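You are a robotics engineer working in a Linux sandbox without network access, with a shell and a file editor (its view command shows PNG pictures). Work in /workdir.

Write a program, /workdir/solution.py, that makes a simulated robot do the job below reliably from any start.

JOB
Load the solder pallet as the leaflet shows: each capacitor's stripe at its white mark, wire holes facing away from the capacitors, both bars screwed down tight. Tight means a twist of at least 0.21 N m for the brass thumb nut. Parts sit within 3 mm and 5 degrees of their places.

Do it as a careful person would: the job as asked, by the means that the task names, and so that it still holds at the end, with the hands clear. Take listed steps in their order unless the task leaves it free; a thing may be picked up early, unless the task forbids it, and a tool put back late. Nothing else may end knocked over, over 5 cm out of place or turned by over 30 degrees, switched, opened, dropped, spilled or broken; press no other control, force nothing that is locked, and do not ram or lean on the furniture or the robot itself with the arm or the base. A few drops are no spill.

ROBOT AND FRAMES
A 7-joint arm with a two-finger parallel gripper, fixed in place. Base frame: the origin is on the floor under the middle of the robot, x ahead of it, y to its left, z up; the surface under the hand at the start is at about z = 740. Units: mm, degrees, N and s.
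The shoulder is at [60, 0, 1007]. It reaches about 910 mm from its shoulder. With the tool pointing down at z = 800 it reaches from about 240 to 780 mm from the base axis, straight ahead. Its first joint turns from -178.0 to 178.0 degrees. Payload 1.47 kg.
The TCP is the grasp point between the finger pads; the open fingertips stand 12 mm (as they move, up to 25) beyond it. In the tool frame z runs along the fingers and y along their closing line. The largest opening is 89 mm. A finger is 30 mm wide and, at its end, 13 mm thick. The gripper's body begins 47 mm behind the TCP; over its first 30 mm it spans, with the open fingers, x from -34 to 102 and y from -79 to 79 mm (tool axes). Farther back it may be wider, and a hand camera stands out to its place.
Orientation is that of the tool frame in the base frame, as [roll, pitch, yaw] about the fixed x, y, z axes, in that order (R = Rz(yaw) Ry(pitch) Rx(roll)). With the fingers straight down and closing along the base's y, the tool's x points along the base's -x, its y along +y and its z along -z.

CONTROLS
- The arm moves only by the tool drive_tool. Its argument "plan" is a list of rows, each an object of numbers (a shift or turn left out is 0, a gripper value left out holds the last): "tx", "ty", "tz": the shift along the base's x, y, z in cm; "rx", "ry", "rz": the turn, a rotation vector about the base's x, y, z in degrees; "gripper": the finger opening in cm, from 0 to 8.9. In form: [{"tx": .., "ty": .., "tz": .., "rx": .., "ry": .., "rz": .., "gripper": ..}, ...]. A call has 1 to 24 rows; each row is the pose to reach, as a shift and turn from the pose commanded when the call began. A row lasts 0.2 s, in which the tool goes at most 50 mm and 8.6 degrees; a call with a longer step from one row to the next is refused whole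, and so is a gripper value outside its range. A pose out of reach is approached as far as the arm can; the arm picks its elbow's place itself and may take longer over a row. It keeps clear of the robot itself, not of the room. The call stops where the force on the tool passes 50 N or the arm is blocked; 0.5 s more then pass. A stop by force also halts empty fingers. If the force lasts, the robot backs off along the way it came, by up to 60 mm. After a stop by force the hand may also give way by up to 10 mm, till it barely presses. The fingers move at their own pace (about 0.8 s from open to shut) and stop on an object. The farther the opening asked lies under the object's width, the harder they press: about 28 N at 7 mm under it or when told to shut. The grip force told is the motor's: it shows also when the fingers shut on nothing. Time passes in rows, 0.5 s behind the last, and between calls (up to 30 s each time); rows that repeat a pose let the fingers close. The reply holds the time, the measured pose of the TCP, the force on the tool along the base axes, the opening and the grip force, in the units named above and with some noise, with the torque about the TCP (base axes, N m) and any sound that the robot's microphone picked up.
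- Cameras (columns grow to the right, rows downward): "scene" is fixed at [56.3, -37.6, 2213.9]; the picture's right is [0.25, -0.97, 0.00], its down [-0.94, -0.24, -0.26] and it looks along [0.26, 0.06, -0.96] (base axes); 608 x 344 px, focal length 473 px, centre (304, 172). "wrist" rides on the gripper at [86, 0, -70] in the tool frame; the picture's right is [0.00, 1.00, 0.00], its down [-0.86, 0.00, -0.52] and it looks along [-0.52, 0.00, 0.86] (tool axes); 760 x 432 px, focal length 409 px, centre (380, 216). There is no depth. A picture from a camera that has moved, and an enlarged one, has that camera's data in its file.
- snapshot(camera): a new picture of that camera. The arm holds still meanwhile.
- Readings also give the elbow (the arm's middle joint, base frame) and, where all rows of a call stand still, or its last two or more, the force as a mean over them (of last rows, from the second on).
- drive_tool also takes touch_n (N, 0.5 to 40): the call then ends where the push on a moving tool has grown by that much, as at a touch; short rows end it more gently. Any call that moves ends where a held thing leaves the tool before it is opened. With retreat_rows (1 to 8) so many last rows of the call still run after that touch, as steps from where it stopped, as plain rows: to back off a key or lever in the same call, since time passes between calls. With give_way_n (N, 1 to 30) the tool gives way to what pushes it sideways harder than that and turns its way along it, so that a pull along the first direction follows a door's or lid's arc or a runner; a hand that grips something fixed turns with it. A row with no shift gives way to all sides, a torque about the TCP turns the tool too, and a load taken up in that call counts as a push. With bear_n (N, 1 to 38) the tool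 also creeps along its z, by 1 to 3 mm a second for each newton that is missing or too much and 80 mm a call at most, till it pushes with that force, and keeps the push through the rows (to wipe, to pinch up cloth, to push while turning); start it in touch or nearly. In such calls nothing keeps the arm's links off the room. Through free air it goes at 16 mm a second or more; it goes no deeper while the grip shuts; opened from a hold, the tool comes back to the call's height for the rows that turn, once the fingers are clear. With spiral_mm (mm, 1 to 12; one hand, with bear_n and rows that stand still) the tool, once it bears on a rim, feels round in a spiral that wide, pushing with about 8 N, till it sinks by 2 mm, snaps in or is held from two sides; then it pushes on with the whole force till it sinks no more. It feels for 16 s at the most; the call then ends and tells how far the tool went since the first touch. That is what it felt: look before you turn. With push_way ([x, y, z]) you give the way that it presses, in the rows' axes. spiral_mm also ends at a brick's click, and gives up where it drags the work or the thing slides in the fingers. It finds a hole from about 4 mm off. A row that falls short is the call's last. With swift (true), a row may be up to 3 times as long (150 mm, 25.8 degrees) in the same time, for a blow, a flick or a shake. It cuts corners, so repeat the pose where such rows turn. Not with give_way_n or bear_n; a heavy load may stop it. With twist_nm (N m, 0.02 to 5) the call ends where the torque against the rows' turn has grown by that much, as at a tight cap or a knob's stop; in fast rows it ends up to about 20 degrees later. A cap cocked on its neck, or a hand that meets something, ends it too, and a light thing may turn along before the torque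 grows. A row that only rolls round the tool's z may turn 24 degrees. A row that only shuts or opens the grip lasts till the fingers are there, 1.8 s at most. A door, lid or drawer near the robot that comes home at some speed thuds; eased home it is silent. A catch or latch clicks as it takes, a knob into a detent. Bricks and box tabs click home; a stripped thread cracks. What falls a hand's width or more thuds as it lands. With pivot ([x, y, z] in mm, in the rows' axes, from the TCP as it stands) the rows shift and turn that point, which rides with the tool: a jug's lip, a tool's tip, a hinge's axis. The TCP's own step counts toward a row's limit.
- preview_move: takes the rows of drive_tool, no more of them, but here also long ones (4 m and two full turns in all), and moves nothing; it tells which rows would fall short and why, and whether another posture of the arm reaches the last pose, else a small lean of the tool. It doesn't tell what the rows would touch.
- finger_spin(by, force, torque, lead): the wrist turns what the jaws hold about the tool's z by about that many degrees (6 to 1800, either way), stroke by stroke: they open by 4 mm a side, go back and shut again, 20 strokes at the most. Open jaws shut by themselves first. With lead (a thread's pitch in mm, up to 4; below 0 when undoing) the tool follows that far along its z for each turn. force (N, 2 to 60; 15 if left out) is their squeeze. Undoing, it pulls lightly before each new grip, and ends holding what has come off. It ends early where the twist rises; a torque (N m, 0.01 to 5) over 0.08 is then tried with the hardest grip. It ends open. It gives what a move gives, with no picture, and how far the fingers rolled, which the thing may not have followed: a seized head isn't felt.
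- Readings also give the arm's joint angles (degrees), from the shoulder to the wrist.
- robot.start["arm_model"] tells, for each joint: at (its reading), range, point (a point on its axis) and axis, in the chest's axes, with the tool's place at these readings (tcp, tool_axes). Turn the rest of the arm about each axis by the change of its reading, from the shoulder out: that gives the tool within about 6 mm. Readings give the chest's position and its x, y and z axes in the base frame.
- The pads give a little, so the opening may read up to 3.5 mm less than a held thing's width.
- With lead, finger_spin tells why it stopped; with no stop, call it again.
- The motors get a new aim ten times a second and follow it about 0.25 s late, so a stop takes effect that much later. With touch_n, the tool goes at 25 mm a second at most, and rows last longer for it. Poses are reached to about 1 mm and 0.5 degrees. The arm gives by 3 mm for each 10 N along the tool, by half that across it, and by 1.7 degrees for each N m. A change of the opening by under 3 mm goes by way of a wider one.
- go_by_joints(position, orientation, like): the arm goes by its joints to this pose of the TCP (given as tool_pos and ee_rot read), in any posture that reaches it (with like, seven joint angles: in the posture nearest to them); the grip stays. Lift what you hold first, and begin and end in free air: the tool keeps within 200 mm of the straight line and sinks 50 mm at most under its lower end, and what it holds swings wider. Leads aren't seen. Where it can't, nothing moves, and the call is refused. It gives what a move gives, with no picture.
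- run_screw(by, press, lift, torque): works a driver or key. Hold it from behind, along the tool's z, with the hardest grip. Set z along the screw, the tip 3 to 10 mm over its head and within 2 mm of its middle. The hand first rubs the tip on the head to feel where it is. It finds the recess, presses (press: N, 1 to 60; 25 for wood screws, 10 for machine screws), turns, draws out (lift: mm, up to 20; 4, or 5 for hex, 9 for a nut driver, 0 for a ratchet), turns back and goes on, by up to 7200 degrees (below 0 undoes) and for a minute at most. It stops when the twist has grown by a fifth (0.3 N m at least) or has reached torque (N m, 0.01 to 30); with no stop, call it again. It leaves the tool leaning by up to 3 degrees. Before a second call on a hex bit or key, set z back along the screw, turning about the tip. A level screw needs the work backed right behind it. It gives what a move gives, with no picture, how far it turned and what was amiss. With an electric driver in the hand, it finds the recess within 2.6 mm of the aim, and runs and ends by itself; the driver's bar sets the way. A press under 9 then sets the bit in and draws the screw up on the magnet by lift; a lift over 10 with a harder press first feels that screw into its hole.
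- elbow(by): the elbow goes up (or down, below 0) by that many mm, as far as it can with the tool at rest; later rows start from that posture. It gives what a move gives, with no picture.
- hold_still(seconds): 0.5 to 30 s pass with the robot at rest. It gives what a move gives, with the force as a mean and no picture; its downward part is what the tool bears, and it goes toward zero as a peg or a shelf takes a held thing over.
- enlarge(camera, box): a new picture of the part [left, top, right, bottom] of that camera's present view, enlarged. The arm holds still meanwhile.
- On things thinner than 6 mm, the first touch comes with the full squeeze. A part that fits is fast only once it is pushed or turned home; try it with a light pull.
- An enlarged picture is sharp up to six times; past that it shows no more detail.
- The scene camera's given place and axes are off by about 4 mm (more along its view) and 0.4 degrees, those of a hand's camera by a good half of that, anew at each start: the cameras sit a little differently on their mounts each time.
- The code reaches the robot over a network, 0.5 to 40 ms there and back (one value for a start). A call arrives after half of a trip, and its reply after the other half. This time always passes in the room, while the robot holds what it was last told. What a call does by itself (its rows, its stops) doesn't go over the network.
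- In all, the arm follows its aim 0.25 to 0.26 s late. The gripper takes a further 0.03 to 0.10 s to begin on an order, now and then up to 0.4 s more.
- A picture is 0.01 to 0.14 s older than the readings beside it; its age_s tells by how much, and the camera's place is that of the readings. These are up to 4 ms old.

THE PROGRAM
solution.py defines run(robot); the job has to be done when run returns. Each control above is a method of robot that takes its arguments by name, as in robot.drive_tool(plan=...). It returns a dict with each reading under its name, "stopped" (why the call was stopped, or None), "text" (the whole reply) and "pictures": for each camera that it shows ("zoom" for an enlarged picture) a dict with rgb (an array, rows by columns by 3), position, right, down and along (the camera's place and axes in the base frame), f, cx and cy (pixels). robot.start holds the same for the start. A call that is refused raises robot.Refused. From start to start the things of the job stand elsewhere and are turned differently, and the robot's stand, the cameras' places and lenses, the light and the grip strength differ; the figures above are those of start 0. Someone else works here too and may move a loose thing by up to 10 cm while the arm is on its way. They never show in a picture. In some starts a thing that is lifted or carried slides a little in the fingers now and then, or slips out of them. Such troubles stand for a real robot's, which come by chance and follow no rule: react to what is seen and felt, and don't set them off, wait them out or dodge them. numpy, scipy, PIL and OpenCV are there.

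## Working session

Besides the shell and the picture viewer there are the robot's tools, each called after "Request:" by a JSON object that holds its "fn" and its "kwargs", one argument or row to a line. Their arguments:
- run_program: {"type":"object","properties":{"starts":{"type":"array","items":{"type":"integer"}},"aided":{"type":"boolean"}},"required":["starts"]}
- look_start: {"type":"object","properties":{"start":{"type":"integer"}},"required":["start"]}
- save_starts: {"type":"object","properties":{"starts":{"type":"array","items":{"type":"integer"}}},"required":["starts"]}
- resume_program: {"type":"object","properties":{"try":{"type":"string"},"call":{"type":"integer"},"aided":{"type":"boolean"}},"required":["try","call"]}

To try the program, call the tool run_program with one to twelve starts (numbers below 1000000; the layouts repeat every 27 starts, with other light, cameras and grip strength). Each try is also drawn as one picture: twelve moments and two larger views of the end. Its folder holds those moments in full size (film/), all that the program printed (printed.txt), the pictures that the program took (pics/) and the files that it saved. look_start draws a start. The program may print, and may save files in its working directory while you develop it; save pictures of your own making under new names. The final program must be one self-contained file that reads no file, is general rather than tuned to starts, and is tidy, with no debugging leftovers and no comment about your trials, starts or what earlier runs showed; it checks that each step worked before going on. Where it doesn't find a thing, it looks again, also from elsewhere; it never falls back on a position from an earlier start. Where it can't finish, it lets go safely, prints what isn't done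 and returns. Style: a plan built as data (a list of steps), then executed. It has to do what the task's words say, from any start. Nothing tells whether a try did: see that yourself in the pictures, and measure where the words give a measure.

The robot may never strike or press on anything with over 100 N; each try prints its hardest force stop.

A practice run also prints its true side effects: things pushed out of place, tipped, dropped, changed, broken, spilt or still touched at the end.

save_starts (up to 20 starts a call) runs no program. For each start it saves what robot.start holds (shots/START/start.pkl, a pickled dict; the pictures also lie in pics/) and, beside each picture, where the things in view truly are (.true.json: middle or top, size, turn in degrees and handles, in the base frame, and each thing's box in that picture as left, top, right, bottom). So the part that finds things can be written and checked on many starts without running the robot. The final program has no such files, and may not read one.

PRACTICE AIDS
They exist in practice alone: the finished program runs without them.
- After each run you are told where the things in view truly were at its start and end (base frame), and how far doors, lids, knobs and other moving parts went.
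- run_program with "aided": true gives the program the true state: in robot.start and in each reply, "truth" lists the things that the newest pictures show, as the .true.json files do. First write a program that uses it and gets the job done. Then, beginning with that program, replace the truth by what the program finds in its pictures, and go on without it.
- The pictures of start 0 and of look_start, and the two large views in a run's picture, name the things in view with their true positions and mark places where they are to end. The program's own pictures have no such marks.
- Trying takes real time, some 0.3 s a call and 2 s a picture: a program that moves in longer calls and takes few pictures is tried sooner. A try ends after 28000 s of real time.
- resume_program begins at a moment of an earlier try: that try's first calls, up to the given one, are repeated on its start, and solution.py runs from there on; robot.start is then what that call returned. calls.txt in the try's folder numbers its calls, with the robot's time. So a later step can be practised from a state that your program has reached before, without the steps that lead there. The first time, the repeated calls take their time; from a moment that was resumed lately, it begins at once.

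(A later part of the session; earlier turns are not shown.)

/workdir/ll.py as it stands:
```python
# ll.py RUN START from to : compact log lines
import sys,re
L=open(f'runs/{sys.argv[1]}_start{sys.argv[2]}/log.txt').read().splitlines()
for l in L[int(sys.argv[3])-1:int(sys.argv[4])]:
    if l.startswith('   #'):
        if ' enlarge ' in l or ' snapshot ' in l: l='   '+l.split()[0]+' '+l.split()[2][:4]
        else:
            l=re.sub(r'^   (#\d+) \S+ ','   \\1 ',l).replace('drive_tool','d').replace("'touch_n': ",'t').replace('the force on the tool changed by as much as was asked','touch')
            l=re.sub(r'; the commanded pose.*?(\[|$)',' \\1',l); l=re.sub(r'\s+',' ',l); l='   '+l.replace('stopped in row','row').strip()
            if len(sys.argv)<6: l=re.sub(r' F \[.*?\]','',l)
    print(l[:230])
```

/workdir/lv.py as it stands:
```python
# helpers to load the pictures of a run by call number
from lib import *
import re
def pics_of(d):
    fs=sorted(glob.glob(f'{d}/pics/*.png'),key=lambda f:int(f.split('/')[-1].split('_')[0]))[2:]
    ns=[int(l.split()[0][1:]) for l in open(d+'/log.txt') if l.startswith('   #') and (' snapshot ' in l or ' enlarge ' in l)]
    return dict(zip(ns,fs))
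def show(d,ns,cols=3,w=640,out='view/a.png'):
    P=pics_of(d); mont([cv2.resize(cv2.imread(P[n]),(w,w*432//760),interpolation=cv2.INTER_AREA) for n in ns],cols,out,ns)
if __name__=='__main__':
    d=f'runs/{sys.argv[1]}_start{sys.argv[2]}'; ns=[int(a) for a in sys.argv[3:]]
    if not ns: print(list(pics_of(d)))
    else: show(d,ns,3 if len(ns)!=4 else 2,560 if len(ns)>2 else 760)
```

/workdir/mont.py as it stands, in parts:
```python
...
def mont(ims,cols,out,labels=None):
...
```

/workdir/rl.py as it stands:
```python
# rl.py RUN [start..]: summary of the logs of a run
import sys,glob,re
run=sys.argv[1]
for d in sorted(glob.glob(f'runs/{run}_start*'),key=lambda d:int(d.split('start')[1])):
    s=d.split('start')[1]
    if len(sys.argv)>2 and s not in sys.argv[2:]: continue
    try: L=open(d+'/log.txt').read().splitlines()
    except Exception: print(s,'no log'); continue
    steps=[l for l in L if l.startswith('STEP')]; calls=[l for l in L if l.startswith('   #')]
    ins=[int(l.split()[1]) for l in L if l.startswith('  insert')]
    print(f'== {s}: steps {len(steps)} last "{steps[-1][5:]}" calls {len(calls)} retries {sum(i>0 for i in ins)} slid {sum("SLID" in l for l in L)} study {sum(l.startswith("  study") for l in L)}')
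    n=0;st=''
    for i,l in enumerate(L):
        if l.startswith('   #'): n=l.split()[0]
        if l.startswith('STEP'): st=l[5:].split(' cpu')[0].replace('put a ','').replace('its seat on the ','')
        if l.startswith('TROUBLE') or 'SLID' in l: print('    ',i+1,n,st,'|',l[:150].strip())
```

Request:
{"fn": "run_program", "kwargs": {
  "starts": [55,56,57,58,60,61,69,71,73,74,76,78]
}}

```text
start 55: the program ran to its end; ended at 1405 s after 646 calls; force stops 0; side effects: none; picture: runs/019_start55/film.png
truly, at the start (base frame, mm): small circuit board middle [414.0, -513.0, 753.0], turned 101.0 degrees; small circuit board middle [422.0, -289.0, 753.0], turned -97.0 degrees; small circuit board middle [528.0, -436.0, 753.0], turned 93.0 degrees; small circuit board middle [848.0, -340.0, 753.0], turned -95.0 degrees; blue power relay middle [363.0, 358.0, 755.0], turned -5.0 degrees; blue power relay middle [513.0, 433.0, 755.0], turned 125.0 degrees; black power relay middle [665.0, 431.0, 755.0], turned -154.0 degrees; black power relay middle [668.0, 349.0, 767.0], turned 80.0 degrees; capacitor middle [760.0, 327.0, 755.0], turned -116.0 degrees; capacitor middle [576.0, 263.0, 767.0], turned -127.0 degrees; capacitor middle [507.0, 343.0, 767.0], turned 88.0 degrees; capacitor middle [487.0, 278.0, 767.0], turned -155.0 degrees; terminal block middle [695.0, 48.0, 750.0], turned -170.0 degrees; terminal block middle [458.0, 358.0, 762.0], turned -151.0 degrees; terminal block middle [706.0, 112.0, 750.0], turned -53.0 degrees; terminal block middle [744.0, -65.0, 750.0], turned 59.0 degrees
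truly, at the end (base frame, mm): small circuit board middle [470.0, 39.0, 764.0], turned -90.0 degrees; small circuit board middle [583.0, 39.0, 764.0], turned -90.0 degrees; small circuit board middle [583.0, -99.0, 764.0], turned -90.0 degrees; small circuit board middle [471.0, -99.0, 764.0], turned -90.0 degrees; blue power relay middle [583.0, 77.0, 768.0], turned -90.0 degrees; blue power relay middle [583.0, -61.0, 768.0], turned -90.0 degrees; black power relay middle [471.0, -62.0, 768.0], turned 90.0 degrees; black power relay middle [470.0, 77.0, 768.0], turned -91.0 degrees; capacitor middle [489.0, -139.0, 768.0], turned -91.0 degrees; capacitor middle [601.0, 0.0, 768.0], turned -90.0 degrees; capacitor middle [488.0, 0.0, 768.0], turned -91.0 degrees; capacitor middle [602.0, -138.0, 768.0], turned -90.0 degrees; terminal block middle [558.0, -1.0, 763.0], turned -90.0 degrees; terminal block middle [446.0, -139.0, 763.0], turned -90.0 degrees; terminal block middle [445.0, -1.0, 763.0], turned -90.0 degrees; terminal block middle [559.0, -139.0, 763.0], turned -90.0 degrees

start 56: the program ran to its end; ended at 1153 s after 585 calls; force stops 0; side effects: none; picture: runs/019_start56/film.png
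truly, at the start (base frame, mm): small circuit board middle [427.0, -498.0, 753.0], turned -104.0 degrees; small circuit board middle [551.0, -259.0, 753.0], turned -93.0 degrees; small circuit board middle [431.0, -293.0, 753.0], turned -89.0 degrees; small circuit board middle [772.0, -338.0, 753.0], turned -175.0 degrees; blue power relay middle [708.0, 123.0, 755.0], turned 44.0 degrees; blue power relay middle [575.0, 195.0, 767.0], turned 131.0 degrees; black power relay middle [449.0, 407.0, 755.0], turned 121.0 degrees; black power relay middle [593.0, 406.0, 755.0], turned 35.0 degrees; capacitor middle [741.0, 335.0, 755.0], turned -46.0 degrees; capacitor middle [631.0, 265.0, 767.0], turned 97.0 degrees; capacitor middle [529.0, 281.0, 767.0], turned 83.0 degrees; capacitor middle [448.0, 259.0, 767.0], turned -55.0 degrees; terminal block middle [750.0, 224.0, 750.0], turned 127.0 degrees; terminal block middle [439.0, 142.0, 750.0], turned -180.0 degrees; terminal block middle [677.0, 260.0, 762.0], turned 174.0 degrees; terminal block middle [783.0, 342.0, 750.0], turned -61.0 degrees
truly, at the end (base frame, mm): small circuit board middle [471.0, -99.0, 764.0], turned -90.0 degrees; small circuit board middle [583.0, -99.0, 764.0], turned -90.0 degrees; small circuit board middle [584.0, 40.0, 764.0], turned -90.0 degrees; small circuit board middle [472.0, 39.0, 764.0], turned -90.0 degrees; blue power relay middle [583.0, -62.0, 768.0], turned -90.0 degrees; blue power relay middle [583.0, 78.0, 768.0], turned -90.0 degrees; black power relay middle [471.0, -62.0, 768.0], turned -90.0 degrees; black power relay middle [471.0, 77.0, 768.0], turned -90.0 degrees; capacitor middle [489.0, -138.0, 768.0], turned -90.0 degrees; capacitor middle [602.0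, -138.0, 768.0], turned -89.0 degrees; capacitor middle [601.0, 1.0, 768.0], turned -90.0 degrees; terminal block middle [750.0, 224.0, 750.0], turned 127.0 degrees; terminal block middle [559.0, -139.0, 763.0], turned -90.0 degrees; terminal block middle [447.0, 0.0, 763.0], turned -90.0 degrees; hold-down bar middle [676.0, -359.0, 746.0], turned -2.0 degrees; hold-down bar middle [632.0, -335.0, 746.0], turned 0.0 degrees
Stopped: no terminal block could be put on the near right board.
Not done: put a terminal block on the near right board; check the parts on the boards; put a bar on the left posts; put a bar on the right posts; put a thumb nut on the left stud; screw down the nut on the left stud; put a thumb nut on the right stud; screw down the nut on the right stud; take the hand away.

start 57: the program ran to its end; ended at 1381 s after 651 calls; force stops 0; side effects: none; picture: runs/019_start57/film.png
truly, at the start (base frame, mm): small circuit board middle [366.0, -437.0, 753.0], turned -93.0 degrees; small circuit board middle [376.0, -219.0, 753.0], turned -102.0 degrees; small circuit board middle [541.0, -366.0, 753.0], turned -88.0 degrees; small circuit board middle [538.0, -168.0, 753.0], turned -91.0 degrees; blue power relay middle [414.0, 426.0, 767.0], turned -85.0 degrees; blue power relay middle [734.0, 331.0, 755.0], turned -140.0 degrees; black power relay middle [326.0, 473.0, 755.0], turned 177.0 degrees; black power relay middle [534.0, 532.0, 755.0], turned 20.0 degrees; capacitor middle [604.0, 270.0, 767.0], turned -26.0 degrees; capacitor middle [522.0, 233.0, 756.0], turned -68.0 degrees; capacitor middle [481.0, 361.0, 767.0], turned -30.0 degrees; capacitor middle [408.0, 275.0, 767.0], turned -89.0 degrees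; terminal block middle [649.0, 187.0, 750.0], turned 23.0 degrees; terminal block middle [465.0, 510.0, 750.0], turned 24.0 degrees; terminal block middle [634.0, 509.0, 750.0], turned 152.0 degrees; terminal block middle [324.0, 302.0, 750.0], turned 34.0 degrees
truly, at the end (base frame, mm): small circuit board middle [421.0, 1.0, 764.0], turned -90.0 degrees; small circuit board middle [533.0, 1.0, 764.0], turned -90.0 degrees; small circuit board middle [421.0, 138.0, 764.0], turned -90.0 degrees; small circuit board middle [532.0, 138.0, 764.0], turned -90.0 degrees; blue power relay middle [532.0, 176.0, 768.0], turned 90.0 degrees; blue power relay middle [533.0, 38.0, 768.0], turned 90.0 degrees; black power relay middle [421.0, 177.0, 768.0], turned -90.0 degrees; black power relay middle [422.0, 39.0, 768.0], turned 90.0 degrees; capacitor middle [551.0, -39.0, 768.0], turned -91.0 degrees; capacitor middle [440.0, -37.0, 768.0], turned -90.0 degrees; capacitor middle [439.0, 100.0, 768.0], turned -90.0 degrees; capacitor middle [550.0, 99.0, 768.0], turned -90.0 degrees; terminal block middle [507.0, 99.0, 763.0], turned -90.0 degrees; terminal block middle [397.0, 99.0, 763.0], turned -90.0 degrees; terminal block middle [397.0, -38.0, 763.0], turned -90.0 degrees; terminal block middle [508.0, -39.0, 763.0], turned -90.0 degrees

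start 58: the program ran to its end; ended at 1287 s after 727 calls; force stops 0; side effects: none; picture: runs/019_start58/film.png
truly, at the start (base frame, mm): small circuit board middle [411.0, -403.0, 753.0], turned 79.0 degrees; small circuit board middle [720.0, -482.0, 753.0], turned 94.0 degrees; small circuit board middle [540.0, -414.0, 753.0], turned -81.0 degrees; small circuit board middle [532.0, -261.0, 753.0], turned -87.0 degrees; blue power relay middle [586.0, 394.0, 755.0], turned -169.0 degrees; blue power relay middle [485.0, 424.0, 755.0], turned 169.0 degrees; black power relay middle [381.0, 309.0, 755.0], turned 4.0 degrees; black power relay middle [701.0, 409.0, 755.0], turned -175.0 degrees; capacitor middle [700.0, 227.0, 767.0], turned -31.0 degrees; capacitor middle [592.0, 177.0, 767.0], turned -129.0 degrees; capacitor middle [574.0, 235.0, 767.0], turned -174.0 degrees; capacitor middle [514.0, 177.0, 767.0], turned -1.0 degrees; terminal block middle [395.0, 174.0, 750.0], turned -11.0 degrees; terminal block middle [488.0, 310.0, 762.0], turned 120.0 degrees; terminal block middle [654.0, 397.0, 750.0], turned 56.0 degrees; terminal block middle [477.0, 184.0, 762.0], turned 11.0 degrees
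truly, at the end (base frame, mm): small circuit board middle [472.0, 39.0, 764.0], turned -90.0 degrees; small circuit board middle [472.0, -99.0, 764.0], turned -90.0 degrees; small circuit board middle [584.0, -99.0, 764.0], turned -90.0 degrees; small circuit board middle [583.0, 39.0, 764.0], turned -90.0 degrees; blue power relay middle [584.0, 77.0, 768.0], turned 90.0 degrees; blue power relay middle [584.0, -62.0, 768.0], turned -90.0 degrees; black power relay middle [472.0, -61.0, 768.0], turned 90.0 degrees; capacitor middle [489.0, -138.0, 768.0], turned -90.0 degrees; capacitor middle [602.0, -138.0, 768.0], turned -90.0 degrees; capacitor middle [601.0, 0.0, 768.0], turned -90.0 degrees; terminal block middle [559.0, -138.0, 763.0], turned -90.0 degrees; terminal block middle [447.0, 0.0, 763.0], turned -91.0 degrees; terminal block middle [447.0, -138.0, 763.0], turned -90.0 degrees; hold-down bar middle [752.0, -181.0, 746.0], turned 168.0 degrees; hold-down bar middle [527.0, 77.0, 789.0], turned -90.0 degrees; brass thumb nut middle [674.0, -219.0, 749.0], turned -100.0 degrees
Stopped: no bar could be put on the right posts.
Not done: put a bar on the right posts; put a thumb nut on the left stud; screw down the nut on the left stud; put a thumb nut on the right stud; screw down the nut on the right stud; take the hand away.

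start 60: the program ran to its end; ended at 1531 s after 725 calls; force stops 0; side effects: none; picture: runs/019_start60/film.png
truly, at the start (base frame, mm): small circuit board middle [328.0, -293.0, 753.0], turned -85.0 degrees; small circuit board middle [330.0, -113.0, 753.0], turned -86.0 degrees; small circuit board middle [443.0, -278.0, 753.0], turned -101.0 degrees; small circuit board middle [443.0, -124.0, 753.0], turned -83.0 degrees; blue power relay middle [267.0, 462.0, 755.0], turned -34.0 degrees; blue power relay middle [616.0, 574.0, 755.0], turned 103.0 degrees; black power relay middle [337.0, 554.0, 755.0], turned -87.0 degrees; black power relay middle [673.0, 514.0, 755.0], turned 119.0 degrees; capacitor middle [574.0, 383.0, 767.0], turned -60.0 degrees; capacitor middle [481.0, 397.0, 767.0], turned -125.0 degrees; capacitor middle [420.0, 397.0, 767.0], turned -30.0 degrees; capacitor middle [325.0, 400.0, 767.0], turned -115.0 degrees; terminal block middle [261.0, 524.0, 750.0], turned -67.0 degrees; terminal block middle [532.0, 337.0, 762.0], turned 132.0 degrees; terminal block middle [664.0, 126.0, 750.0], turned -169.0 degrees; terminal block middle [687.0, 421.0, 750.0], turned -125.0 degrees
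truly, at the end (base frame, mm): small circuit board middle [371.0, 50.0, 764.0], turned -90.0 degrees; small circuit board middle [483.0, 51.0, 764.0], turned -90.0 degrees; small circuit board middle [371.0, 188.0, 764.0], turned -90.0 degrees; small circuit board middle [483.0, 188.0, 764.0], turned -90.0 degrees; blue power relay middle [483.0, 226.0, 768.0], turned 90.0 degrees; blue power relay middle [484.0, 89.0, 768.0], turned -90.0 degrees; black power relay middle [372.0, 227.0, 768.0], turned 90.0 degrees; black power relay middle [371.0, 89.0, 768.0], turned -90.0 degrees; capacitor middle [389.0, 12.0, 768.0], turned -90.0 degrees; capacitor middle [501.0, 149.0, 768.0], turned -91.0 degrees; capacitor middle [390.0, 150.0, 768.0], turned -90.0 degrees; terminal block middle [346.0, 149.0, 763.0], turned -90.0 degrees; terminal block middle [458.0, 11.0, 763.0], turned -90.0 degrees; terminal block middle [458.0, 149.0, 763.0], turned -90.0 degrees; terminal block middle [346.0, 11.0, 763.0], turned -90.0 degrees; hold-down bar middle [428.0, 89.0, 789.0], turned 90.0 degrees

start 61: the program ran to its end; ended at 1523 s after 669 calls; force stops 0; side effects: none; picture: runs/019_start61/film.png
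truly, at the start (base frame, mm): small circuit board middle [319.0, -483.0, 753.0], turned 93.0 degrees; small circuit board middle [323.0, -330.0, 753.0], turned -112.0 degrees; small circuit board middle [435.0, -602.0, 753.0], turned 102.0 degrees; small circuit board middle [453.0, -354.0, 753.0], turned -104.0 degrees; blue power relay middle [267.0, 57.0, 755.0], turned -177.0 degrees; blue power relay middle [536.0, 376.0, 755.0], turned 50.0 degrees; black power relay middle [381.0, 347.0, 755.0], turned -81.0 degrees; black power relay middle [663.0, 223.0, 755.0], turned 157.0 degrees; capacitor middle [573.0, 129.0, 767.0], turned 141.0 degrees; capacitor middle [492.0, 211.0, 767.0], turned -125.0 degrees; capacitor middle [418.0, 193.0, 767.0], turned 104.0 degrees; capacitor middle [322.0, 283.0, 767.0], turned 168.0 degrees; terminal block middle [503.0, 271.0, 762.0], turned -68.0 degrees; terminal block middle [363.0, 207.0, 762.0], turned 107.0 degrees; terminal block middle [655.0, 14.0, 750.0], turned -179.0 degrees; terminal block middle [485.0, 130.0, 762.0], turned 99.0 degrees
truly, at the end (base frame, mm): small circuit board middle [369.0, -11.0, 764.0], turned -90.0 degrees; small circuit board middle [481.0, -10.0, 764.0], turned -90.0 degrees; small circuit board middle [370.0, -149.0, 764.0], turned -90.0 degrees; small circuit board middle [482.0, -148.0, 764.0], turned -89.0 degrees; blue power relay middle [481.0, 28.0, 768.0], turned -90.0 degrees; black power relay middle [369.0, -111.0, 768.0], turned 91.0 degrees; black power relay middle [369.0, 27.0, 768.0], turned 90.0 degrees; capacitor middle [387.0, -50.0, 768.0], turned -89.0 degrees; capacitor middle [501.0, -187.0, 768.0], turned -89.0 degrees; capacitor middle [388.0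, -188.0, 768.0], turned -90.0 degrees; terminal block middle [345.0, -189.0, 763.0], turned -89.0 degrees; terminal block middle [344.0, -49.0, 763.0], turned -90.0 degrees; terminal block middle [458.0, -187.0, 763.0], turned -89.0 degrees; terminal block middle [456.0, -50.0, 763.0], turned -90.0 degrees; hold-down bar middle [426.0, -111.0, 789.0], turned -90.0 degrees; hold-down bar middle [425.0, 28.0, 789.0], turned 91.0 degrees

start 69: the program ran to its end; ended at 1520 s after 712 calls; force stops 0; side effects: none; picture: runs/019_start69/film.png
truly, at the start (base frame, mm): small circuit board middle [410.0, -271.0, 753.0], turned 93.0 degrees; small circuit board middle [411.0, -117.0, 753.0], turned -89.0 degrees; small circuit board middle [551.0, -270.0, 753.0], turned -94.0 degrees; small circuit board middle [538.0, -115.0, 753.0], turned -92.0 degrees; blue power relay middle [395.0, 553.0, 755.0], turned -60.0 degrees; blue power relay middle [706.0, 234.0, 755.0], turned -164.0 degrees; black power relay middle [784.0, 395.0, 755.0], turned -85.0 degrees; black power relay middle [742.0, 330.0, 755.0], turned -129.0 degrees; capacitor middle [629.0, 403.0, 767.0], turned -110.0 degrees; capacitor middle [597.0, 349.0, 767.0], turned -49.0 degrees; capacitor middle [455.0, 414.0, 767.0], turned -136.0 degrees; capacitor middle [411.0, 371.0, 767.0], turned 66.0 degrees; terminal block middle [474.0, 582.0, 750.0], turned 171.0 degrees; terminal block middle [554.0, 326.0, 762.0], turned -115.0 degrees; terminal block middle [422.0, 283.0, 747.0], turned 179.0 degrees; terminal block middle [590.0, 567.0, 750.0], turned 142.0 degrees
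truly, at the end (base frame, mm): small circuit board middle [471.0, 51.0, 764.0], turned -90.0 degrees; small circuit board middle [583.0, 51.0, 764.0], turned -90.0 degrees; small circuit board middle [471.0, 189.0, 764.0], turned -90.0 degrees; small circuit board middle [583.0, 189.0, 764.0], turned -90.0 degrees; blue power relay middle [583.0, 89.0, 768.0], turned 90.0 degrees; blue power relay middle [583.0, 226.0, 768.0], turned 90.0 degrees; black power relay middle [470.0, 89.0, 768.0], turned 90.0 degrees; black power relay middle [470.0, 227.0, 768.0], turned 90.0 degrees; capacitor middle [490.0, 150.0, 768.0], turned -90.0 degrees; capacitor middle [601.0, 149.0, 768.0], turned -91.0 degrees; capacitor middle [488.0, 12.0, 768.0], turned -90.0 degrees; capacitor middle [602.0, 13.0, 768.0], turned -90.0 degrees; terminal block middle [446.0, 150.0, 763.0], turned -89.0 degrees; terminal block middle [558.0, 149.0, 763.0], turned -90.0 degrees; terminal block middle [446.0, 11.0, 763.0], turned -90.0 degrees; terminal block middle [559.0, 12.0, 763.0], turned -90.0 degrees

start 71: the program ran to its end; ended at 1346 s after 626 calls; force stops 0; side effects: none; picture: runs/019_start71/film.png
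truly, at the start (base frame, mm): small circuit board middle [287.0, -417.0, 753.0], turned -91.0 degrees; small circuit board middle [265.0, -269.0, 753.0], turned -100.0 degrees; small circuit board middle [399.0, -428.0, 753.0], turned -79.0 degrees; small circuit board middle [382.0, -265.0, 753.0], turned -81.0 degrees; blue power relay middle [461.0, 407.0, 755.0], turned -103.0 degrees; blue power relay middle [502.0, 328.0, 767.0], turned 107.0 degrees; black power relay middle [531.0, 404.0, 755.0], turned 165.0 degrees; black power relay middle [626.0, 281.0, 755.0], turned 163.0 degrees; capacitor middle [604.0, 216.0, 755.0], turned 18.0 degrees; capacitor middle [438.0, 278.0, 767.0], turned 76.0 degrees; capacitor middle [379.0, 280.0, 767.0], turned 12.0 degrees; capacitor middle [321.0, 261.0, 767.0], turned -100.0 degrees; terminal block middle [620.0, 78.0, 750.0], turned -152.0 degrees; terminal block middle [351.0, 421.0, 750.0], turned -108.0 degrees; terminal block middle [215.0, 45.0, 750.0], turned -95.0 degrees; terminal block middle [228.0, 378.0, 750.0], turned -180.0 degrees
truly, at the end (base frame, mm): small circuit board middle [321.0, 39.0, 764.0], turned -90.0 degrees; small circuit board middle [432.0, -99.0, 764.0], turned -90.0 degrees; small circuit board middle [321.0, -100.0, 764.0], turned -90.0 degrees; small circuit board middle [433.0, 39.0, 764.0], turned -90.0 degrees; blue power relay middle [432.0, -62.0, 768.0], turned 90.0 degrees; blue power relay middle [433.0, 78.0, 768.0], turned -90.0 degrees; black power relay middle [321.0, -61.0, 768.0], turned -90.0 degrees; black power relay middle [321.0, 77.0, 768.0], turned -90.0 degrees; capacitor middle [339.0, -139.0, 768.0], turned -91.0 degrees; capacitor middle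 [339.0, 0.0, 768.0], turned -90.0 degrees; capacitor middle [450.0, -138.0, 768.0], turned -90.0 degrees; capacitor middle [451.0, 1.0, 768.0], turned -90.0 degrees; terminal block middle [407.0, -138.0, 763.0], turned -90.0 degrees; terminal block middle [296.0, -139.0, 763.0], turned -89.0 degrees; terminal block middle [408.0, 0.0, 763.0], turned -90.0 degrees; terminal block middle [296.0, 0.0, 763.0], turned -90.0 degrees

start 73: the program ran to its end; ended at 1633 s after 811 calls; force stops 0; side effects: none; picture: runs/019_start73/film.png
truly, at the start (base frame, mm): small circuit board middle [435.0, -326.0, 753.0], turned -104.0 degrees; small circuit board middle [417.0, -149.0, 753.0], turned -171.0 degrees; small circuit board middle [564.0, -350.0, 753.0], turned 97.0 degrees; small circuit board middle [557.0, -180.0, 753.0], turned -87.0 degrees; blue power relay middle [365.0, 322.0, 755.0], turned 13.0 degrees; blue power relay middle [711.0, 511.0, 755.0], turned -102.0 degrees; black power relay middle [647.0, 523.0, 755.0], turned -8.0 degrees; black power relay middle [790.0, 405.0, 755.0], turned 140.0 degrees; capacitor middle [607.0, 348.0, 767.0], turned 42.0 degrees; capacitor middle [583.0, 284.0, 767.0], turned 56.0 degrees; capacitor middle [527.0, 351.0, 767.0], turned -32.0 degrees; capacitor middle [437.0, 350.0, 767.0], turned 14.0 degrees; terminal block middle [467.0, 437.0, 762.0], turned -1.0 degrees; terminal block middle [425.0, 277.0, 762.0], turned -176.0 degrees; terminal block middle [741.0, 238.0, 750.0], turned 132.0 degrees; terminal block middle [746.0, 171.0, 750.0], turned 27.0 degrees
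truly, at the end (base frame, mm): small circuit board middle [471.0, 139.0, 764.0], turned -90.0 degrees; small circuit board middle [583.0, 139.0, 764.0], turned -90.0 degrees; small circuit board middle [472.0, 0.0, 764.0], turned -90.0 degrees; small circuit board middle [583.0, 1.0, 764.0], turned -90.0 degrees; blue power relay middle [584.0, 177.0, 768.0], turned -90.0 degrees; blue power relay middle [582.0, 40.0, 768.0], turned 90.0 degrees; black power relay middle [472.0, 38.0, 768.0], turned -90.0 degrees; black power relay middle [471.0, 178.0, 768.0], turned -90.0 degrees; capacitor middle [489.0, 100.0, 768.0], turned -90.0 degrees; capacitor middle [601.0, 100.0, 768.0], turned -90.0 degrees; capacitor middle [601.0, -37.0, 768.0], turned -90.0 degrees; capacitor middle [490.0, -39.0, 768.0], turned -89.0 degrees; terminal block middle [447.0, -39.0, 763.0], turned -90.0 degrees; terminal block middle [559.0, 100.0, 763.0], turned -90.0 degrees; terminal block middle [447.0, 100.0, 763.0], turned -90.0 degrees; hold-down bar middle [528.0, 38.0, 789.0], turned 90.0 degrees

start 74: the program ran to its end; ended at 1315 s after 643 calls; force stops 0; side effects: none; picture: runs/019_start74/film.png
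truly, at the start (base frame, mm): small circuit board middle [366.0, -356.0, 753.0], turned -82.0 degrees; small circuit board middle [376.0, -173.0, 753.0], turned -79.0 degrees; small circuit board middle [485.0, -332.0, 753.0], turned -96.0 degrees; small circuit board middle [491.0, -164.0, 753.0], turned -88.0 degrees; blue power relay middle [454.0, 509.0, 755.0], turned 17.0 degrees; blue power relay middle [622.0, 414.0, 767.0], turned -85.0 degrees; black power relay middle [713.0, 433.0, 755.0], turned -156.0 degrees; black power relay middle [628.0, 494.0, 755.0], turned 63.0 degrees; capacitor middle [594.0, 278.0, 767.0], turned 43.0 degrees; capacitor middle [559.0, 352.0, 767.0], turned -124.0 degrees; capacitor middle [405.0, 417.0, 767.0], turned 65.0 degrees; capacitor middle [345.0, 426.0, 755.0], turned 124.0 degrees; terminal block middle [318.0, 319.0, 750.0], turned -55.0 degrees; terminal block middle [434.0, 332.0, 762.0], turned -89.0 degrees; terminal block middle [657.0, 33.0, 750.0], turned 33.0 degrees; terminal block middle [692.0, 515.0, 750.0], turned -54.0 degrees
truly, at the end (base frame, mm): small circuit board middle [420.0, 1.0, 764.0], turned -90.0 degrees; small circuit board middle [533.0, 0.0, 764.0], turned -90.0 degrees; small circuit board middle [421.0, 139.0, 764.0], turned -90.0 degrees; small circuit board middle [533.0, 139.0, 764.0], turned -90.0 degrees; blue power relay middle [534.0, 39.0, 768.0], turned -89.0 degrees; blue power relay middle [532.0, 176.0, 768.0], turned 90.0 degrees; black power relay middle [421.0, 177.0, 768.0], turned 90.0 degrees; black power relay middle [420.0, 39.0, 768.0], turned -90.0 degrees; capacitor middle [551.0, 100.0, 768.0], turned -89.0 degrees; capacitor middle [439.0, 101.0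, 768.0], turned -90.0 degrees; capacitor middle [438.0, -38.0, 768.0], turned -90.0 degrees; terminal block middle [396.0, 100.0, 763.0], turned -90.0 degrees; terminal block middle [509.0, -39.0, 763.0], turned -89.0 degrees; terminal block middle [507.0, 99.0, 763.0], turned -90.0 degrees; terminal block middle [396.0, -38.0, 763.0], turned -90.0 degrees; hold-down bar middle [477.0, 39.0, 789.0], turned -90.0 degrees

start 76: the program ran to its end; ended at 2114 s after 976 calls; force stops 0; side effects: none; picture: runs/019_start76/film.png
truly, at the start (base frame, mm): small circuit board middle [481.0, -559.0, 753.0], turned -8.0 degrees; small circuit board middle [432.0, -291.0, 753.0], turned -98.0 degrees; small circuit board middle [544.0, -418.0, 753.0], turned -93.0 degrees; small circuit board middle [542.0, -270.0, 753.0], turned -87.0 degrees; blue power relay middle [751.0, 329.0, 755.0], turned 150.0 degrees; blue power relay middle [370.0, 377.0, 755.0], turned 3.0 degrees; black power relay middle [472.0, 408.0, 755.0], turned -21.0 degrees; black power relay middle [697.0, 123.0, 755.0], turned -36.0 degrees; capacitor middle [610.0, 258.0, 767.0], turned 153.0 degrees; capacitor middle [579.0, 137.0, 755.0], turned -121.0 degrees; capacitor middle [531.0, 261.0, 767.0], turned -30.0 degrees; capacitor middle [507.0, 200.0, 767.0], turned -142.0 degrees; terminal block middle [695.0, 317.0, 762.0], turned 62.0 degrees; terminal block middle [734.0, 190.0, 750.0], turned 95.0 degrees; terminal block middle [723.0, 51.0, 750.0], turned 80.0 degrees; terminal block middle [449.0, 279.0, 762.0], turned 88.0 degrees
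truly, at the end (base frame, mm): small circuit board middle [471.0, -100.0, 764.0], turned -90.0 degrees; small circuit board middle [583.0, -99.0, 764.0], turned -90.0 degrees; small circuit board middle [471.0, 39.0, 764.0], turned -90.0 degrees; small circuit board middle [583.0, 39.0, 764.0], turned -90.0 degrees; blue power relay middle [583.0, -62.0, 768.0], turned 90.0 degrees; black power relay middle [471.0, -62.0, 768.0], turned -90.0 degrees; black power relay middle [471.0, 76.0, 768.0], turned 90.0 degrees; capacitor middle [489.0, -1.0, 768.0], turned -92.0 degrees; capacitor middle [489.0, -139.0, 768.0], turned -90.0 degrees; capacitor middle [601.0, -138.0, 768.0], turned -90.0 degrees; capacitor middle [601.0, 0.0, 768.0], turned -90.0 degrees; terminal block middle [446.0, -139.0, 763.0], turned -90.0 degrees; terminal block middle [558.0, -139.0, 763.0], turned -90.0 degrees; terminal block middle [557.0, 0.0, 763.0], turned -90.0 degrees; terminal block middle [446.0, -1.0, 763.0], turned -90.0 degrees; hold-down bar middle [527.0, -62.0, 789.0], turned 90.0 degrees

start 78: the program ran to its end; ended at 1512 s after 770 calls; force stops 0; side effects: none; picture: runs/019_start78/film.png
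truly, at the start (base frame, mm): small circuit board middle [451.0, -446.0, 753.0], turned 34.0 degrees; small circuit board middle [384.0, -170.0, 753.0], turned -81.0 degrees; small circuit board middle [807.0, -260.0, 753.0], turned 125.0 degrees; small circuit board middle [493.0, -192.0, 753.0], turned -85.0 degrees; blue power relay middle [500.0, 520.0, 755.0], turned 8.0 degrees; blue power relay middle [438.0, 496.0, 755.0], turned -2.0 degrees; black power relay middle [695.0, 489.0, 755.0], turned 104.0 degrees; black power relay middle [417.0, 284.0, 767.0], turned 122.0 degrees; capacitor middle [565.0, 454.0, 767.0], turned 13.0 degrees; capacitor middle [540.0, 355.0, 767.0], turned -126.0 degrees; capacitor middle [479.0, 356.0, 767.0], turned -31.0 degrees; capacitor middle [372.0, 375.0, 767.0], turned -37.0 degrees; terminal block middle [338.0, 262.0, 750.0], turned 42.0 degrees; terminal block middle [531.0, 294.0, 762.0], turned -58.0 degrees; terminal block middle [325.0, 469.0, 750.0], turned 69.0 degrees; terminal block middle [705.0, 89.0, 750.0], turned -10.0 degrees
truly, at the end (base frame, mm): small circuit board middle [421.0, 139.0, 764.0], turned -90.0 degrees; small circuit board middle [533.0, 140.0, 764.0], turned -90.0 degrees; small circuit board middle [421.0, 1.0, 764.0], turned -90.0 degrees; small circuit board middle [533.0, 2.0, 764.0], turned -90.0 degrees; blue power relay middle [533.0, 40.0, 768.0], turned -90.0 degrees; blue power relay middle [533.0, 178.0, 768.0], turned 90.0 degrees; black power relay middle [421.0, 39.0, 768.0], turned -90.0 degrees; black power relay middle [422.0, 177.0, 768.0], turned -90.0 degrees; capacitor middle [439.0, -37.0, 768.0], turned -90.0 degrees; capacitor middle [551.0, 100.0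, 768.0], turned -91.0 degrees; capacitor middle [440.0, 100.0, 768.0], turned -90.0 degrees; terminal block middle [396.0, -38.0, 763.0], turned -90.0 degrees; terminal block middle [508.0, -37.0, 763.0], turned -90.0 degrees; terminal block middle [396.0, 100.0, 763.0], turned -90.0 degrees; terminal block middle [508.0, 101.0, 763.0], turned -90.0 degrees; hold-down bar middle [476.0, 40.0, 789.0], turned -90.0 degrees
```

```bash
cd /workdir; python rl.py 019 | cut -c1-190 | grep -v "| SLID" | awk '{k=$0; sub(/^ *[0-9]+ #[0-9]+ /,"",k); if(k!=p) print; p=k}' | sed 's/; the commanded pose.*//' | head -90; grep -c UNREACHED runs/019*/log.txt | tr '\n' ' '; grep -c go_by_joints runs/019*/log.txt | tr '\n' ' '
```

```text
== 55: steps 26 last "take the hand away cpu 160.40" calls 646 retries 1 slid 0 study 0
     73 #33 board on the far left pocket | TROUBLE the fingers did not shut on the board
     166 #96 board on the near left pocket | TROUBLE something is in the fingers' way at the board
== 56: steps 18 last "put a terminal block on the near right board cpu 150.29" calls 585 retries 1 slid 0 study 2
     68 #35 board on the far left pocket | TROUBLE the board is not where it was seen
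     658 #424 terminal block on the near left board | TROUBLE there is no way to take the terminal block
     730 #474 terminal block on the near right board | TROUBLE there is no way to take the terminal block
== 57: steps 26 last "take the hand away cpu 174.68" calls 651 retries 3 slid 3 study 2
== 58: steps 21 last "put a bar on the right posts cpu 147.28" calls 727 retries 4 slid 4 study 0
     177 #108 board on the near right pocket | TROUBLE something is in the fingers' way at the board
     912 #596 bar on the left posts | TROUBLE there is no way to take the bar
     953 #621 bar on the right posts | TROUBLE there is no way to take the bar
== 60: steps 26 last "take the hand away cpu 170.16" calls 725 retries 5 slid 1 study 1
     602 #401 terminal block on the far left board | TROUBLE the arm was stopped in row 17: the held thing left the tool
     701 #469 terminal block on the near left board | TROUBLE the arm was stopped in row 18: the held thing left the tool
== 61: steps 26 last "take the hand away cpu 150.83" calls 669 retries 1 slid 5 study 1
     248 #156 blue relay on the far left board | TROUBLE the arm was stopped in row 14: the held thing left the tool
     308 #192 blue relay on the far right board | TROUBLE the arm was stopped in row 12: the held thing left the tool
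     377 #239 black relay on the near left board | TROUBLE the arm was stopped in row 9: the held thing left the tool
== 69: steps 26 last "take the hand away cpu 205.29" calls 712 retries 2 slid 2 study 4
     498 #324 capacitor on the near right board | TROUBLE the capacitor is not where it was seen
== 71: steps 26 last "take the hand away cpu 137.60" calls 626 retries 2 slid 2 study 0
     668 #428 terminal block on the near right board | TROUBLE the arm was stopped in row 16: the held thing left the tool
     825 #512 bar on the right posts | TROUBLE the arm was stopped in row 8: the held thing left the tool
     967 #611 screw down the nut on the right stud | TROUBLE the thumb nut is not to be seen on its stud
== 73: steps 26 last "take the hand away cpu 186.69" calls 811 retries 4 slid 2 study 1
     110 #62 board on the far right pocket | TROUBLE the arm was stopped in row 9: the held thing left the tool
     133 #76 board on the far right pocket | TROUBLE the arm was stopped in row 15: the held thing left the tool
     428 #284 black relay on the near right board | TROUBLE the arm was stopped in row 9: the held thing left the tool
     465 #310 black relay on the near right board | TROUBLE the spot for the black relay is not free
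     505 #339 black relay on the near right board | TROUBLE the arm was stopped in row 19: the held thing left the tool
     861 #570 terminal block on the near left board | TROUBLE the arm was stopped in row 14: the held thing left the tool
     887 #587 terminal block on the near left board | TROUBLE the arm was stopped in row 13: the held thing left the tool
== 74: steps 26 last "take the hand away cpu 136.22" calls 643 retries 5 slid 0 study 1
== 76: steps 26 last "take the hand away cpu 359.93" calls 976 retries 3 slid 5 study 8
     187 #112 board on the near right pocket | TROUBLE the arm was stopped in row 8: the held thing left the tool
     212 #130 board on the near right pocket | TROUBLE the fingers did not shut on the board
     239 #149 board on the near right pocket | TROUBLE the arm was stopped in row 7: the held thing left the tool
     476 #314 black relay on the near right board | TROUBLE the arm was stopped in row 17: the held thing left the tool
     635 #417 capacitor on the near right board | TROUBLE the capacitor is not where it was seen
     693 #452 capacitor on the near right board | TROUBLE there is no way to take the capacitor
     952 #639 terminal block on the near right board | TROUBLE the fingers did not shut on the terminal block
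     1065 #716 terminal block on the near right board | TROUBLE the arm was stopped in row 9: the held thing left the tool
== 78: steps 26 last "take the hand away cpu 167.94" calls 770 retries 7 slid 0 study 0
     150 #91 board on the near left pocket | TROUBLE something is in the fingers' way at the board
     162 #99 board on the near left pocket | TROUBLE the board is not where it was seen
     222 #142 board on the near right pocket | TROUBLE something is in the fingers' way at the board
     790 #536 terminal block on the near left board | TROUBLE something is in the fingers' way at the terminal block
runs/019_start55/log.txt:0 runs/019_start56/log.txt:0 runs/019_start57/log.txt:0 runs/019_start58/log.txt:0 runs/019_start60/log.txt:0 runs/019_start61/log.txt:0 runs/019_start69/log.txt:0 runs/019_start71/log.txt:0 runs/019_start73/log.txt:0 runs/019_start74/log.txt:0 runs/019_start76/log.txt:0 runs/019_start78/log.txt:0 runs/019_start55/log.txt:0 runs/019_start56/log.txt:0 runs/019_start57/log.txt:0 runs/019_start58/log.txt:0 runs/019_start60/log.txt:0 runs/019_start61/log.txt:0 runs/019_start69/log.txt:1 runs/019_start71/log.txt:1 runs/019_start73/log.txt:2 runs/019_start74/log.txt:0 runs/019_start76/log.txt:1 runs/019_start78/log.txt:0 
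```

View /workdir/runs/019_start71/film.png

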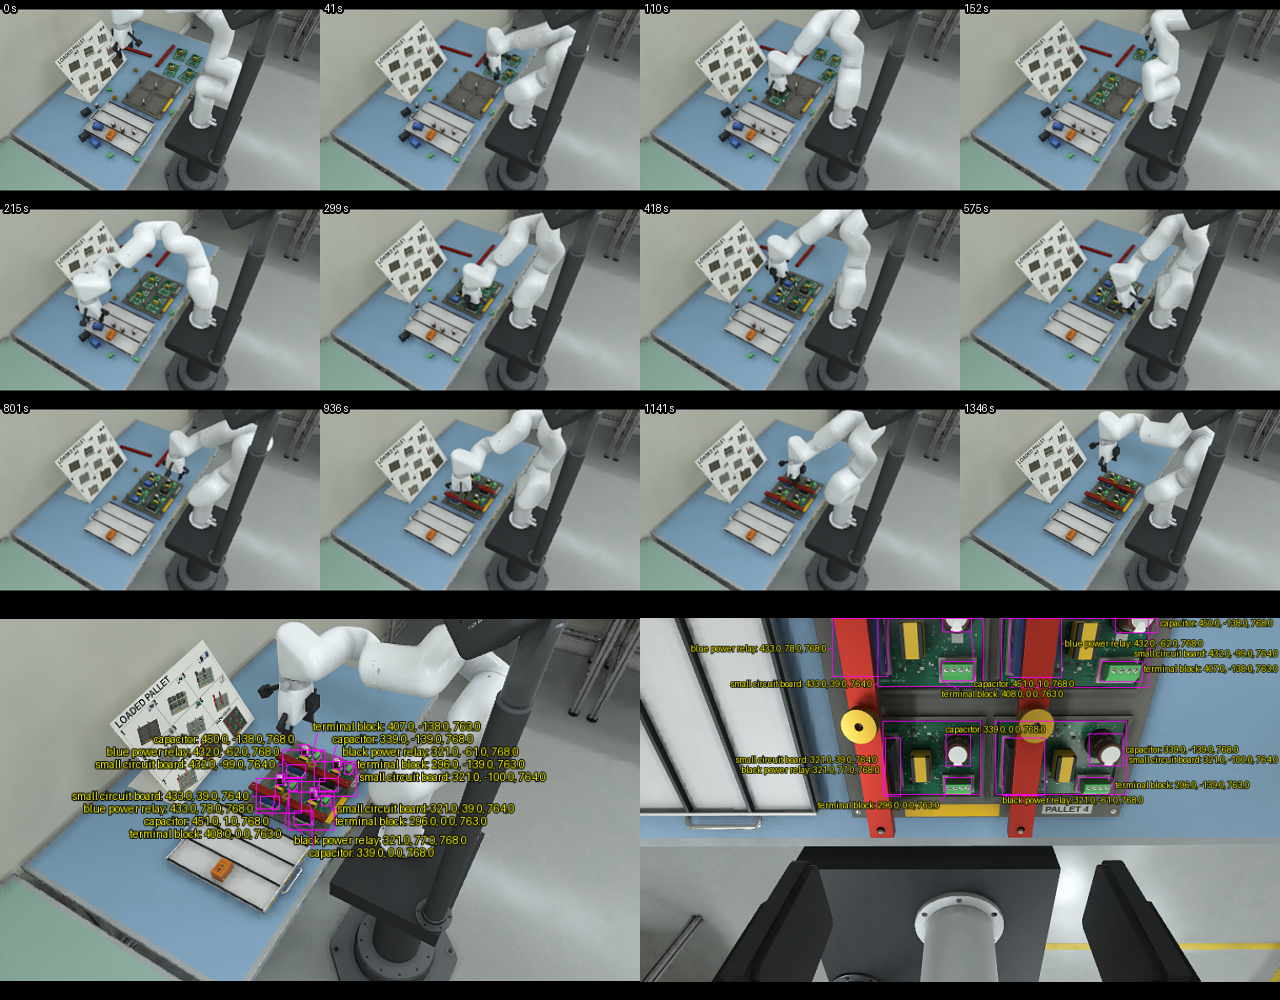

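```bash
cd /workdir && python ll.py 019 56 650 660 | cut -c1-170; echo; python ll.py 019 56 722 734 | cut -c1-170; echo; python ll.py 019 71 955 985 | cut -c1-150; ls runs/019_start71 runs/019_start71/film
```

```text
   #422 enla
  examine terminal block 0.62 (558.7 -138.8 752.6 | -90.3 lean 0.0) free -0.03 (558.4 -137.6 754.0 | -90.2 lean 1.6)
  sits the far right board [ 0.2  -0.25  0.  ] [ 0.   0.  -0.3]
STEP put a terminal block on the near left board cpu 140.40
   #423 d 15 (729.8 229.2 841.3 | 79.1 lean 14.9) gap 59.90 q [ 10 45 12 79 -12 43 -52]
   #424 enla
  examine terminal block 0.50 (750.4 224.4 740.0 | 127.2 lean 0.0) free 0.11 (750.1 224.3 740.5 | 126.7 lean 1.1)
  sits the near left board [303.62 224.55 -12.6 ] [  -0.     0.  -142.8]
TROUBLE there is no way to take the terminal block
   #425 d 22 (660.1 229.4 965.5 | -42.3 lean 31.2) gap 89.00 q [ 48 28 -24 89 -22 56 82]
   #426 snap

  sits the near left board [ 0.77 -0.05  0.  ] [0.   0.   0.25]
STEP put a terminal block on the near right board cpu 150.29
   #471 d 2 (446.3 0.9 848.9 | -90.0 lean 0.3) gap 21.80 q [-42 -7 42 144 7 41 85]
   #472 elbow 0 {'by': 300} (446.3 0.9 848.8 | -90.0 lean 0.3) gap 21.80 q [-42 -7 42 144 7 41 85]
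   #473 d 15 (726.0 204.3 836.3 | -101.0 lean 14.9) gap 60.10 q [ -5 46 30 82 -30 44 135]
   #474 enla
  examine terminal block 0.62 (750.8 224.8 740.0 | 127.7 lean 0.0) free -0.01 (750.8 224.8 740.3 | 127.9 lean 0.8)
  sits the near right board [305.45 362.53 -12.6 ] [  -0.      0.   -142.13]
TROUBLE there is no way to take the terminal block
   #475 d 14 (660.3 228.7 967.5 | -42.2 lean 31.2) gap 88.80 q [ 6 30 32 86 -50 67 95]
   #476 snap
   #477 elbow 0 {'by': 300} (659.9 229.5 967.2 | -42.2 lean 31.2) gap 88.80 q [ 14 28 20 87 -44 64 93]
   #478 d 23 (679.9 167.5 965.7 | 78.5 lean 31.3) gap 88.80 q [-38 41 61 90 -8 53 -64]

   #603 d 4 {t6} (377.5 -61.1 833.9 | -10.7 lean 0.1) gap 35.60 q [-24 -15 14 157 6 38 -4]
   #604 d 2 (377.3 -61.0 833.7 | -10.7 lean 0.1) gap 27.90 q [-24 -15 14 157 6 38 -4]
   #605 enla
  in hand 0.90 [ 0.1  -0.35  0.11] [-0. -0.  0.]
   #606 finger_spin 0 {'by': 1080, 'force': 15, 'torque': 0.3, 'lead': 1.0} (376.6 -60.8 830.5 | 168.5 lean 0.1) gap 42.40 q [-52 -19 43 156 20 39 166
   #607 finger_spin 0 {'by': 1080, 'force': 15, 'torque': 0.3, 'lead': 1.0} (377.4 -61.8 828.1 | 148.0 lean 0.9) gap 42.40 q [-68 -25 60 156 34 43 175
   #608 finger_spin 0 {'by': 1080, 'force': 15, 'torque': 0.3, 'lead': 1.0} (376.8 -61.1 828.4 | -57.7 lean 0.3) gap 42.60 q [-36 -15 26 157 12 37 38]
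   #609 d 7 (376.1 -60.9 888.2 | -57.7 lean 0.3) gap 42.60 q [-34 -25 23 153 13 51 37]
   #610 snap
  carrier 0.83 [-0.15 -0.01] 0.02
   #611 enla
  nut 0.14 [0.13 0.05 0.62]
TROUBLE the thumb nut is not to be seen on its stud
   #612 d 10 (364.8 -25.8 965.3 | -70.7 lean 31.1) gap 88.40 q [-34 -53 44 156 5 56 68]
   #613 snap
   #614 elbow 0 {'by': 300} (364.8 -26.1 965.5 | -70.7 lean 31.1) gap 88.40 q [ 2 -38 13 155 -26 61 95]
   #615 d 23 (351.3 -88.0 964.8 | 49.0 lean 31.2) gap 88.40 q [ 30 -72 -58 155 -32 64 -46]
   #616 snap
  follow True 0.78 [ 0.06 -0.09] 0.01
   #617 elbow 0 {'by': 300} (351.4 -88.7 965.6 | 48.9 lean 31.2) gap 88.40 q [-20 -39 -16 156 24 60 -94]
   #618 d 16 (375.8 -60.4 849.8 | -10.6 lean 0.3) gap 35.10 q [-33 -19 24 156 12 42 -9]
   #619 d 4 {t6} (376.7 -61.1 833.3 | -10.6 lean 0.3) gap 35.10 q [-34 -16 24 157 11 38 -9]
   #620 d 2 (376.6 -61.2 833.5 | -10.7 lean 0.3) gap 28.00 q [-34 -16 24 157 11 38 -9]
   #621 enla
  in hand 0.27 [-0.09 -0.06  0.11] [ 0.  0. -0.]
   #622 finger_spin 0 {'by': 1080, 'force': 15, 'torque': 0.3, 'lead': 1.0} (376.8 -61.3 833.5 | -25.2 lean 0.2) gap 42.50 q [-35 -16 26 157 12 38 6] 
   #623 d 7 (377.0 -60.8 893.3 | -25.2 lean 0.2) gap 42.50 q [-34 -25 23 152 12 52 4]
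   #624 snap
  carrier 0.83 [0.05 0.  ] -0.01
   #625 enla
  nut 0.85 [-0.02  0.16  0.49]
runs/019_start71:
calls.txt
film
film.png
log.txt
pics
printed.txt
solution.py

runs/019_start71/film:
00_0s.png
01_41s.png
02_110s.png
03_152s.png
04_215s.png
05_299s.png
06_418s.png
07_575s.png
08_801s.png
09_936s.png
10_1141s.png
11_1346s.png
```

```bash
cd /workdir && export OMP_NUM_THREADS=1 OPENBLAS_NUM_THREADS=1 && python - <<'E'
from lv import *
A=pics_of('runs/019_start71'); B=pics_of('runs/019_start56'); C=pics_of('runs/019_start69');D=pics_of('runs/019_start76')
L=[(A,611),(A,621),(A,625),(B,474),(B,476),(B,479)]
mont([cv2.resize(cv2.imread(P[n]),(520,296)) for P,n in L],3,'view/a.png',[n for _,n in L])
E
python ll.py 019 69 484 504 | cut -c1-170; python ll.py 019 76 622 636 | cut -c1-170;  python ll.py 019 76 676 694 | cut -c1-170; grep -h "^fixture" runs/019_start56/log.txt
```

```text
  examine capacitor 0.68 (489.1 149.6 752.6 | -89.7 lean 0.0) free 0.03 (489.0 150.1 753.6 | -89.7 lean 0.3)
  stripe 1.14 (489.1 149.6 752.6 | -89.7 lean 0.0)
  sits the near left board [ 0.17 -0.13  0.  ] [-0. -0. -0.]
STEP put a capacitor on the near right board cpu 80.33
  move 0.31 22 (455.2 413.8 790.3 | 30.0 lean 0.0) -> (489.5 11.9 790.9 | -59.7 lean 0.0)
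   #318 d 14 (455.0 413.3 850.1 | 30.3 lean 0.4) gap 60.00 q [ 37 27 11 101 -6 53 20]
   #319 enla
  examine capacitor 0.04 (458.7 405.1 752.0 | 0.0 lean 0.0) free -0.00 (458.9 405.2 752.0 | -0.0 lean 0.6)
   #320 d 19 (459.0 401.8 859.2 | -73.8 lean 0.3) gap 88.80 q [ 51 25 -6 102 3 53 117]
   #321 enla
   #322 d 24 (448.6 418.8 860.0 | 85.8 lean 0.1) gap 88.80 q [ 29 27 21 101 -11 54 -31]
   #323 d 10 (446.3 423.2 859.4 | 136.1 lean 0.0) gap 88.80 q [ 24 29 28 100 -16 55 -78]
   #324 enla
  study capacitor 0.04 (449.8 442.2 752.0 | -0.0 lean 0.0) free 0.06 (436.3 401.9 765.8 | 153.4 lean 29.5)
TROUBLE the capacitor is not where it was seen
   #325 d 24 (419.0 422.2 967.0 | -13.7 lean 30.8) gap 88.80 q [ 53 10 7 110 -38 56 94]
   #326 d 2 (419.1 422.2 966.6 | -13.6 lean 30.8) gap 88.80 q [ 53 10 7 110 -38 56 94]
   #327 snap
   #328 d 23 (465.5 378.6 964.8 | 106.2 lean 31.4) gap 88.80 q [ 21 10 13 111 35 55 -92]
   #329 snap
  follow True 0.85 [-0.32  0.82] 0.01
  examine capacitor 0.68 (488.6 -1.5 752.6 | -90.1 lean 0.0) free 0.01 (488.2 -1.2 753.1 | -90.1 lean 0.6)
  stripe 0.97 (488.6 -1.5 752.6 | -91.3 lean 0.0)
  sits the near left board [-0.98 -0.41  0.  ] [-0.    0.   -1.25]
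STEP put a capacitor on the near right board cpu 106.54
   #411 d 9 (575.9 149.5 840.2 | 105.1 lean 0.2) gap 59.60 q [ 1 22 17 111 -9 48 -83]
   #412 enla
  examine capacitor 0.25 (589.5 121.9 751.0 | -143.3 lean 90.0) free -0.01 (589.1 122.5 753.1 | -143.8 lean 92.1)
   #413 d 18 (590.9 143.0 844.6 | 15.1 lean 0.4) gap 88.90 q [ 13 23 2 107 -1 50 0]
   #414 enla
   #415 d 24 (571.0 130.0 844.3 | -135.1 lean 0.3) gap 88.90 q [ 34 21 -21 113 10 48 143]
   #416 d 2 (570.9 130.0 843.9 | -135.0 lean 0.3) gap 88.90 q [ 34 21 -21 113 10 48 142]
   #417 enla
  study capacitor 0.23 (589.0 122.4 750.9 | -142.7 lean 90.0) free 0.27 (588.9 122.5 754.8 | -145.1 lean 95.7)
TROUBLE the capacitor is not where it was seen
   #418 d 18 (552.6 164.6 965.6 | -45.2 lean 31.1) gap 88.90 q [ 44 4 -15 118 -36 55 95]
   #441 d 11 (583.9 141.3 846.5 | 44.3 lean 0.1) gap 59.50 q [ 40 24 -27 109 14 50 -39]
   #442 enla
  examine capacitor 0.20 (575.9 138.9 740.0 | 0.0 lean 0.0) free -0.01 (575.2 138.8 738.6 | 0.0 lean 1.6)
   #443 d 17 (562.3 137.8 847.7 | 134.3 lean 0.1) gap 88.70 q [ 28 18 -13 115 6 47 -123]
   #444 enla
   #445 d 24 (579.8 123.7 848.1 | -24.2 lean 0.1) gap 88.70 q [ 48 25 -38 111 20 51 24]
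   #446 d 6 (581.7 121.9 846.8 | -45.7 lean 0.2) gap 88.70 q [ 52 27 -44 110 24 52 43]
   #447 enla
  study capacitor 0.27 (586.5 126.1 751.0 | -145.8 lean 90.0) free 0.37 (588.8 125.1 757.3 | -141.2 lean 107.4)
  move 29.25 22 (584.3 130.8 782.6 | -52.1 lean 22.6) -> (374.0 -480.0 777.3 | 180.0 lean 40.0)
   #448 preview_move 2 (581.7 121.9 846.8 | -45.7 lean 0.2) gap 88.70 F None q [0] every row is in reach
   #449 preview_move 5 (581.7 121.9 846.8 | -45.7 lean 0.2) gap 88.70 F None q [0] every row is in reach
   #450 elbow 0 {'by': 300} (581.7 122.0 846.9 | -45.7 lean 0.2) gap 88.70 q [ 45 24 -35 111 18 50 46]
   #451 d 9 (599.5 113.1 839.3 | -52.1 lean 22.7) gap 59.60 q [ 26 36 -27 92 35 74 38]
   #452 enla
  examine capacitor 0.57 (587.3 126.6 757.3 | -141.6 lean 107.4) free 0.02 (588.3 125.5 758.5 | -141.9 lean 106.3)
  sits the near right board [ 97.55 265.2    4.67] [-47.89 -99.14 -35.24]
TROUBLE there is no way to take the capacitor
   #453 d 13 (551.2 163.3 966.0 | -45.2 lean 31.2) gap 88.70 q [ 68 4 -40 119 -34 53 93]
fixture True 0.78 (563.6 265.2 740.0 | -90.1 lean 0.0)
fixture False 0.75 (815.4 -25.1 740.0 | -89.9 lean 0.0)
```

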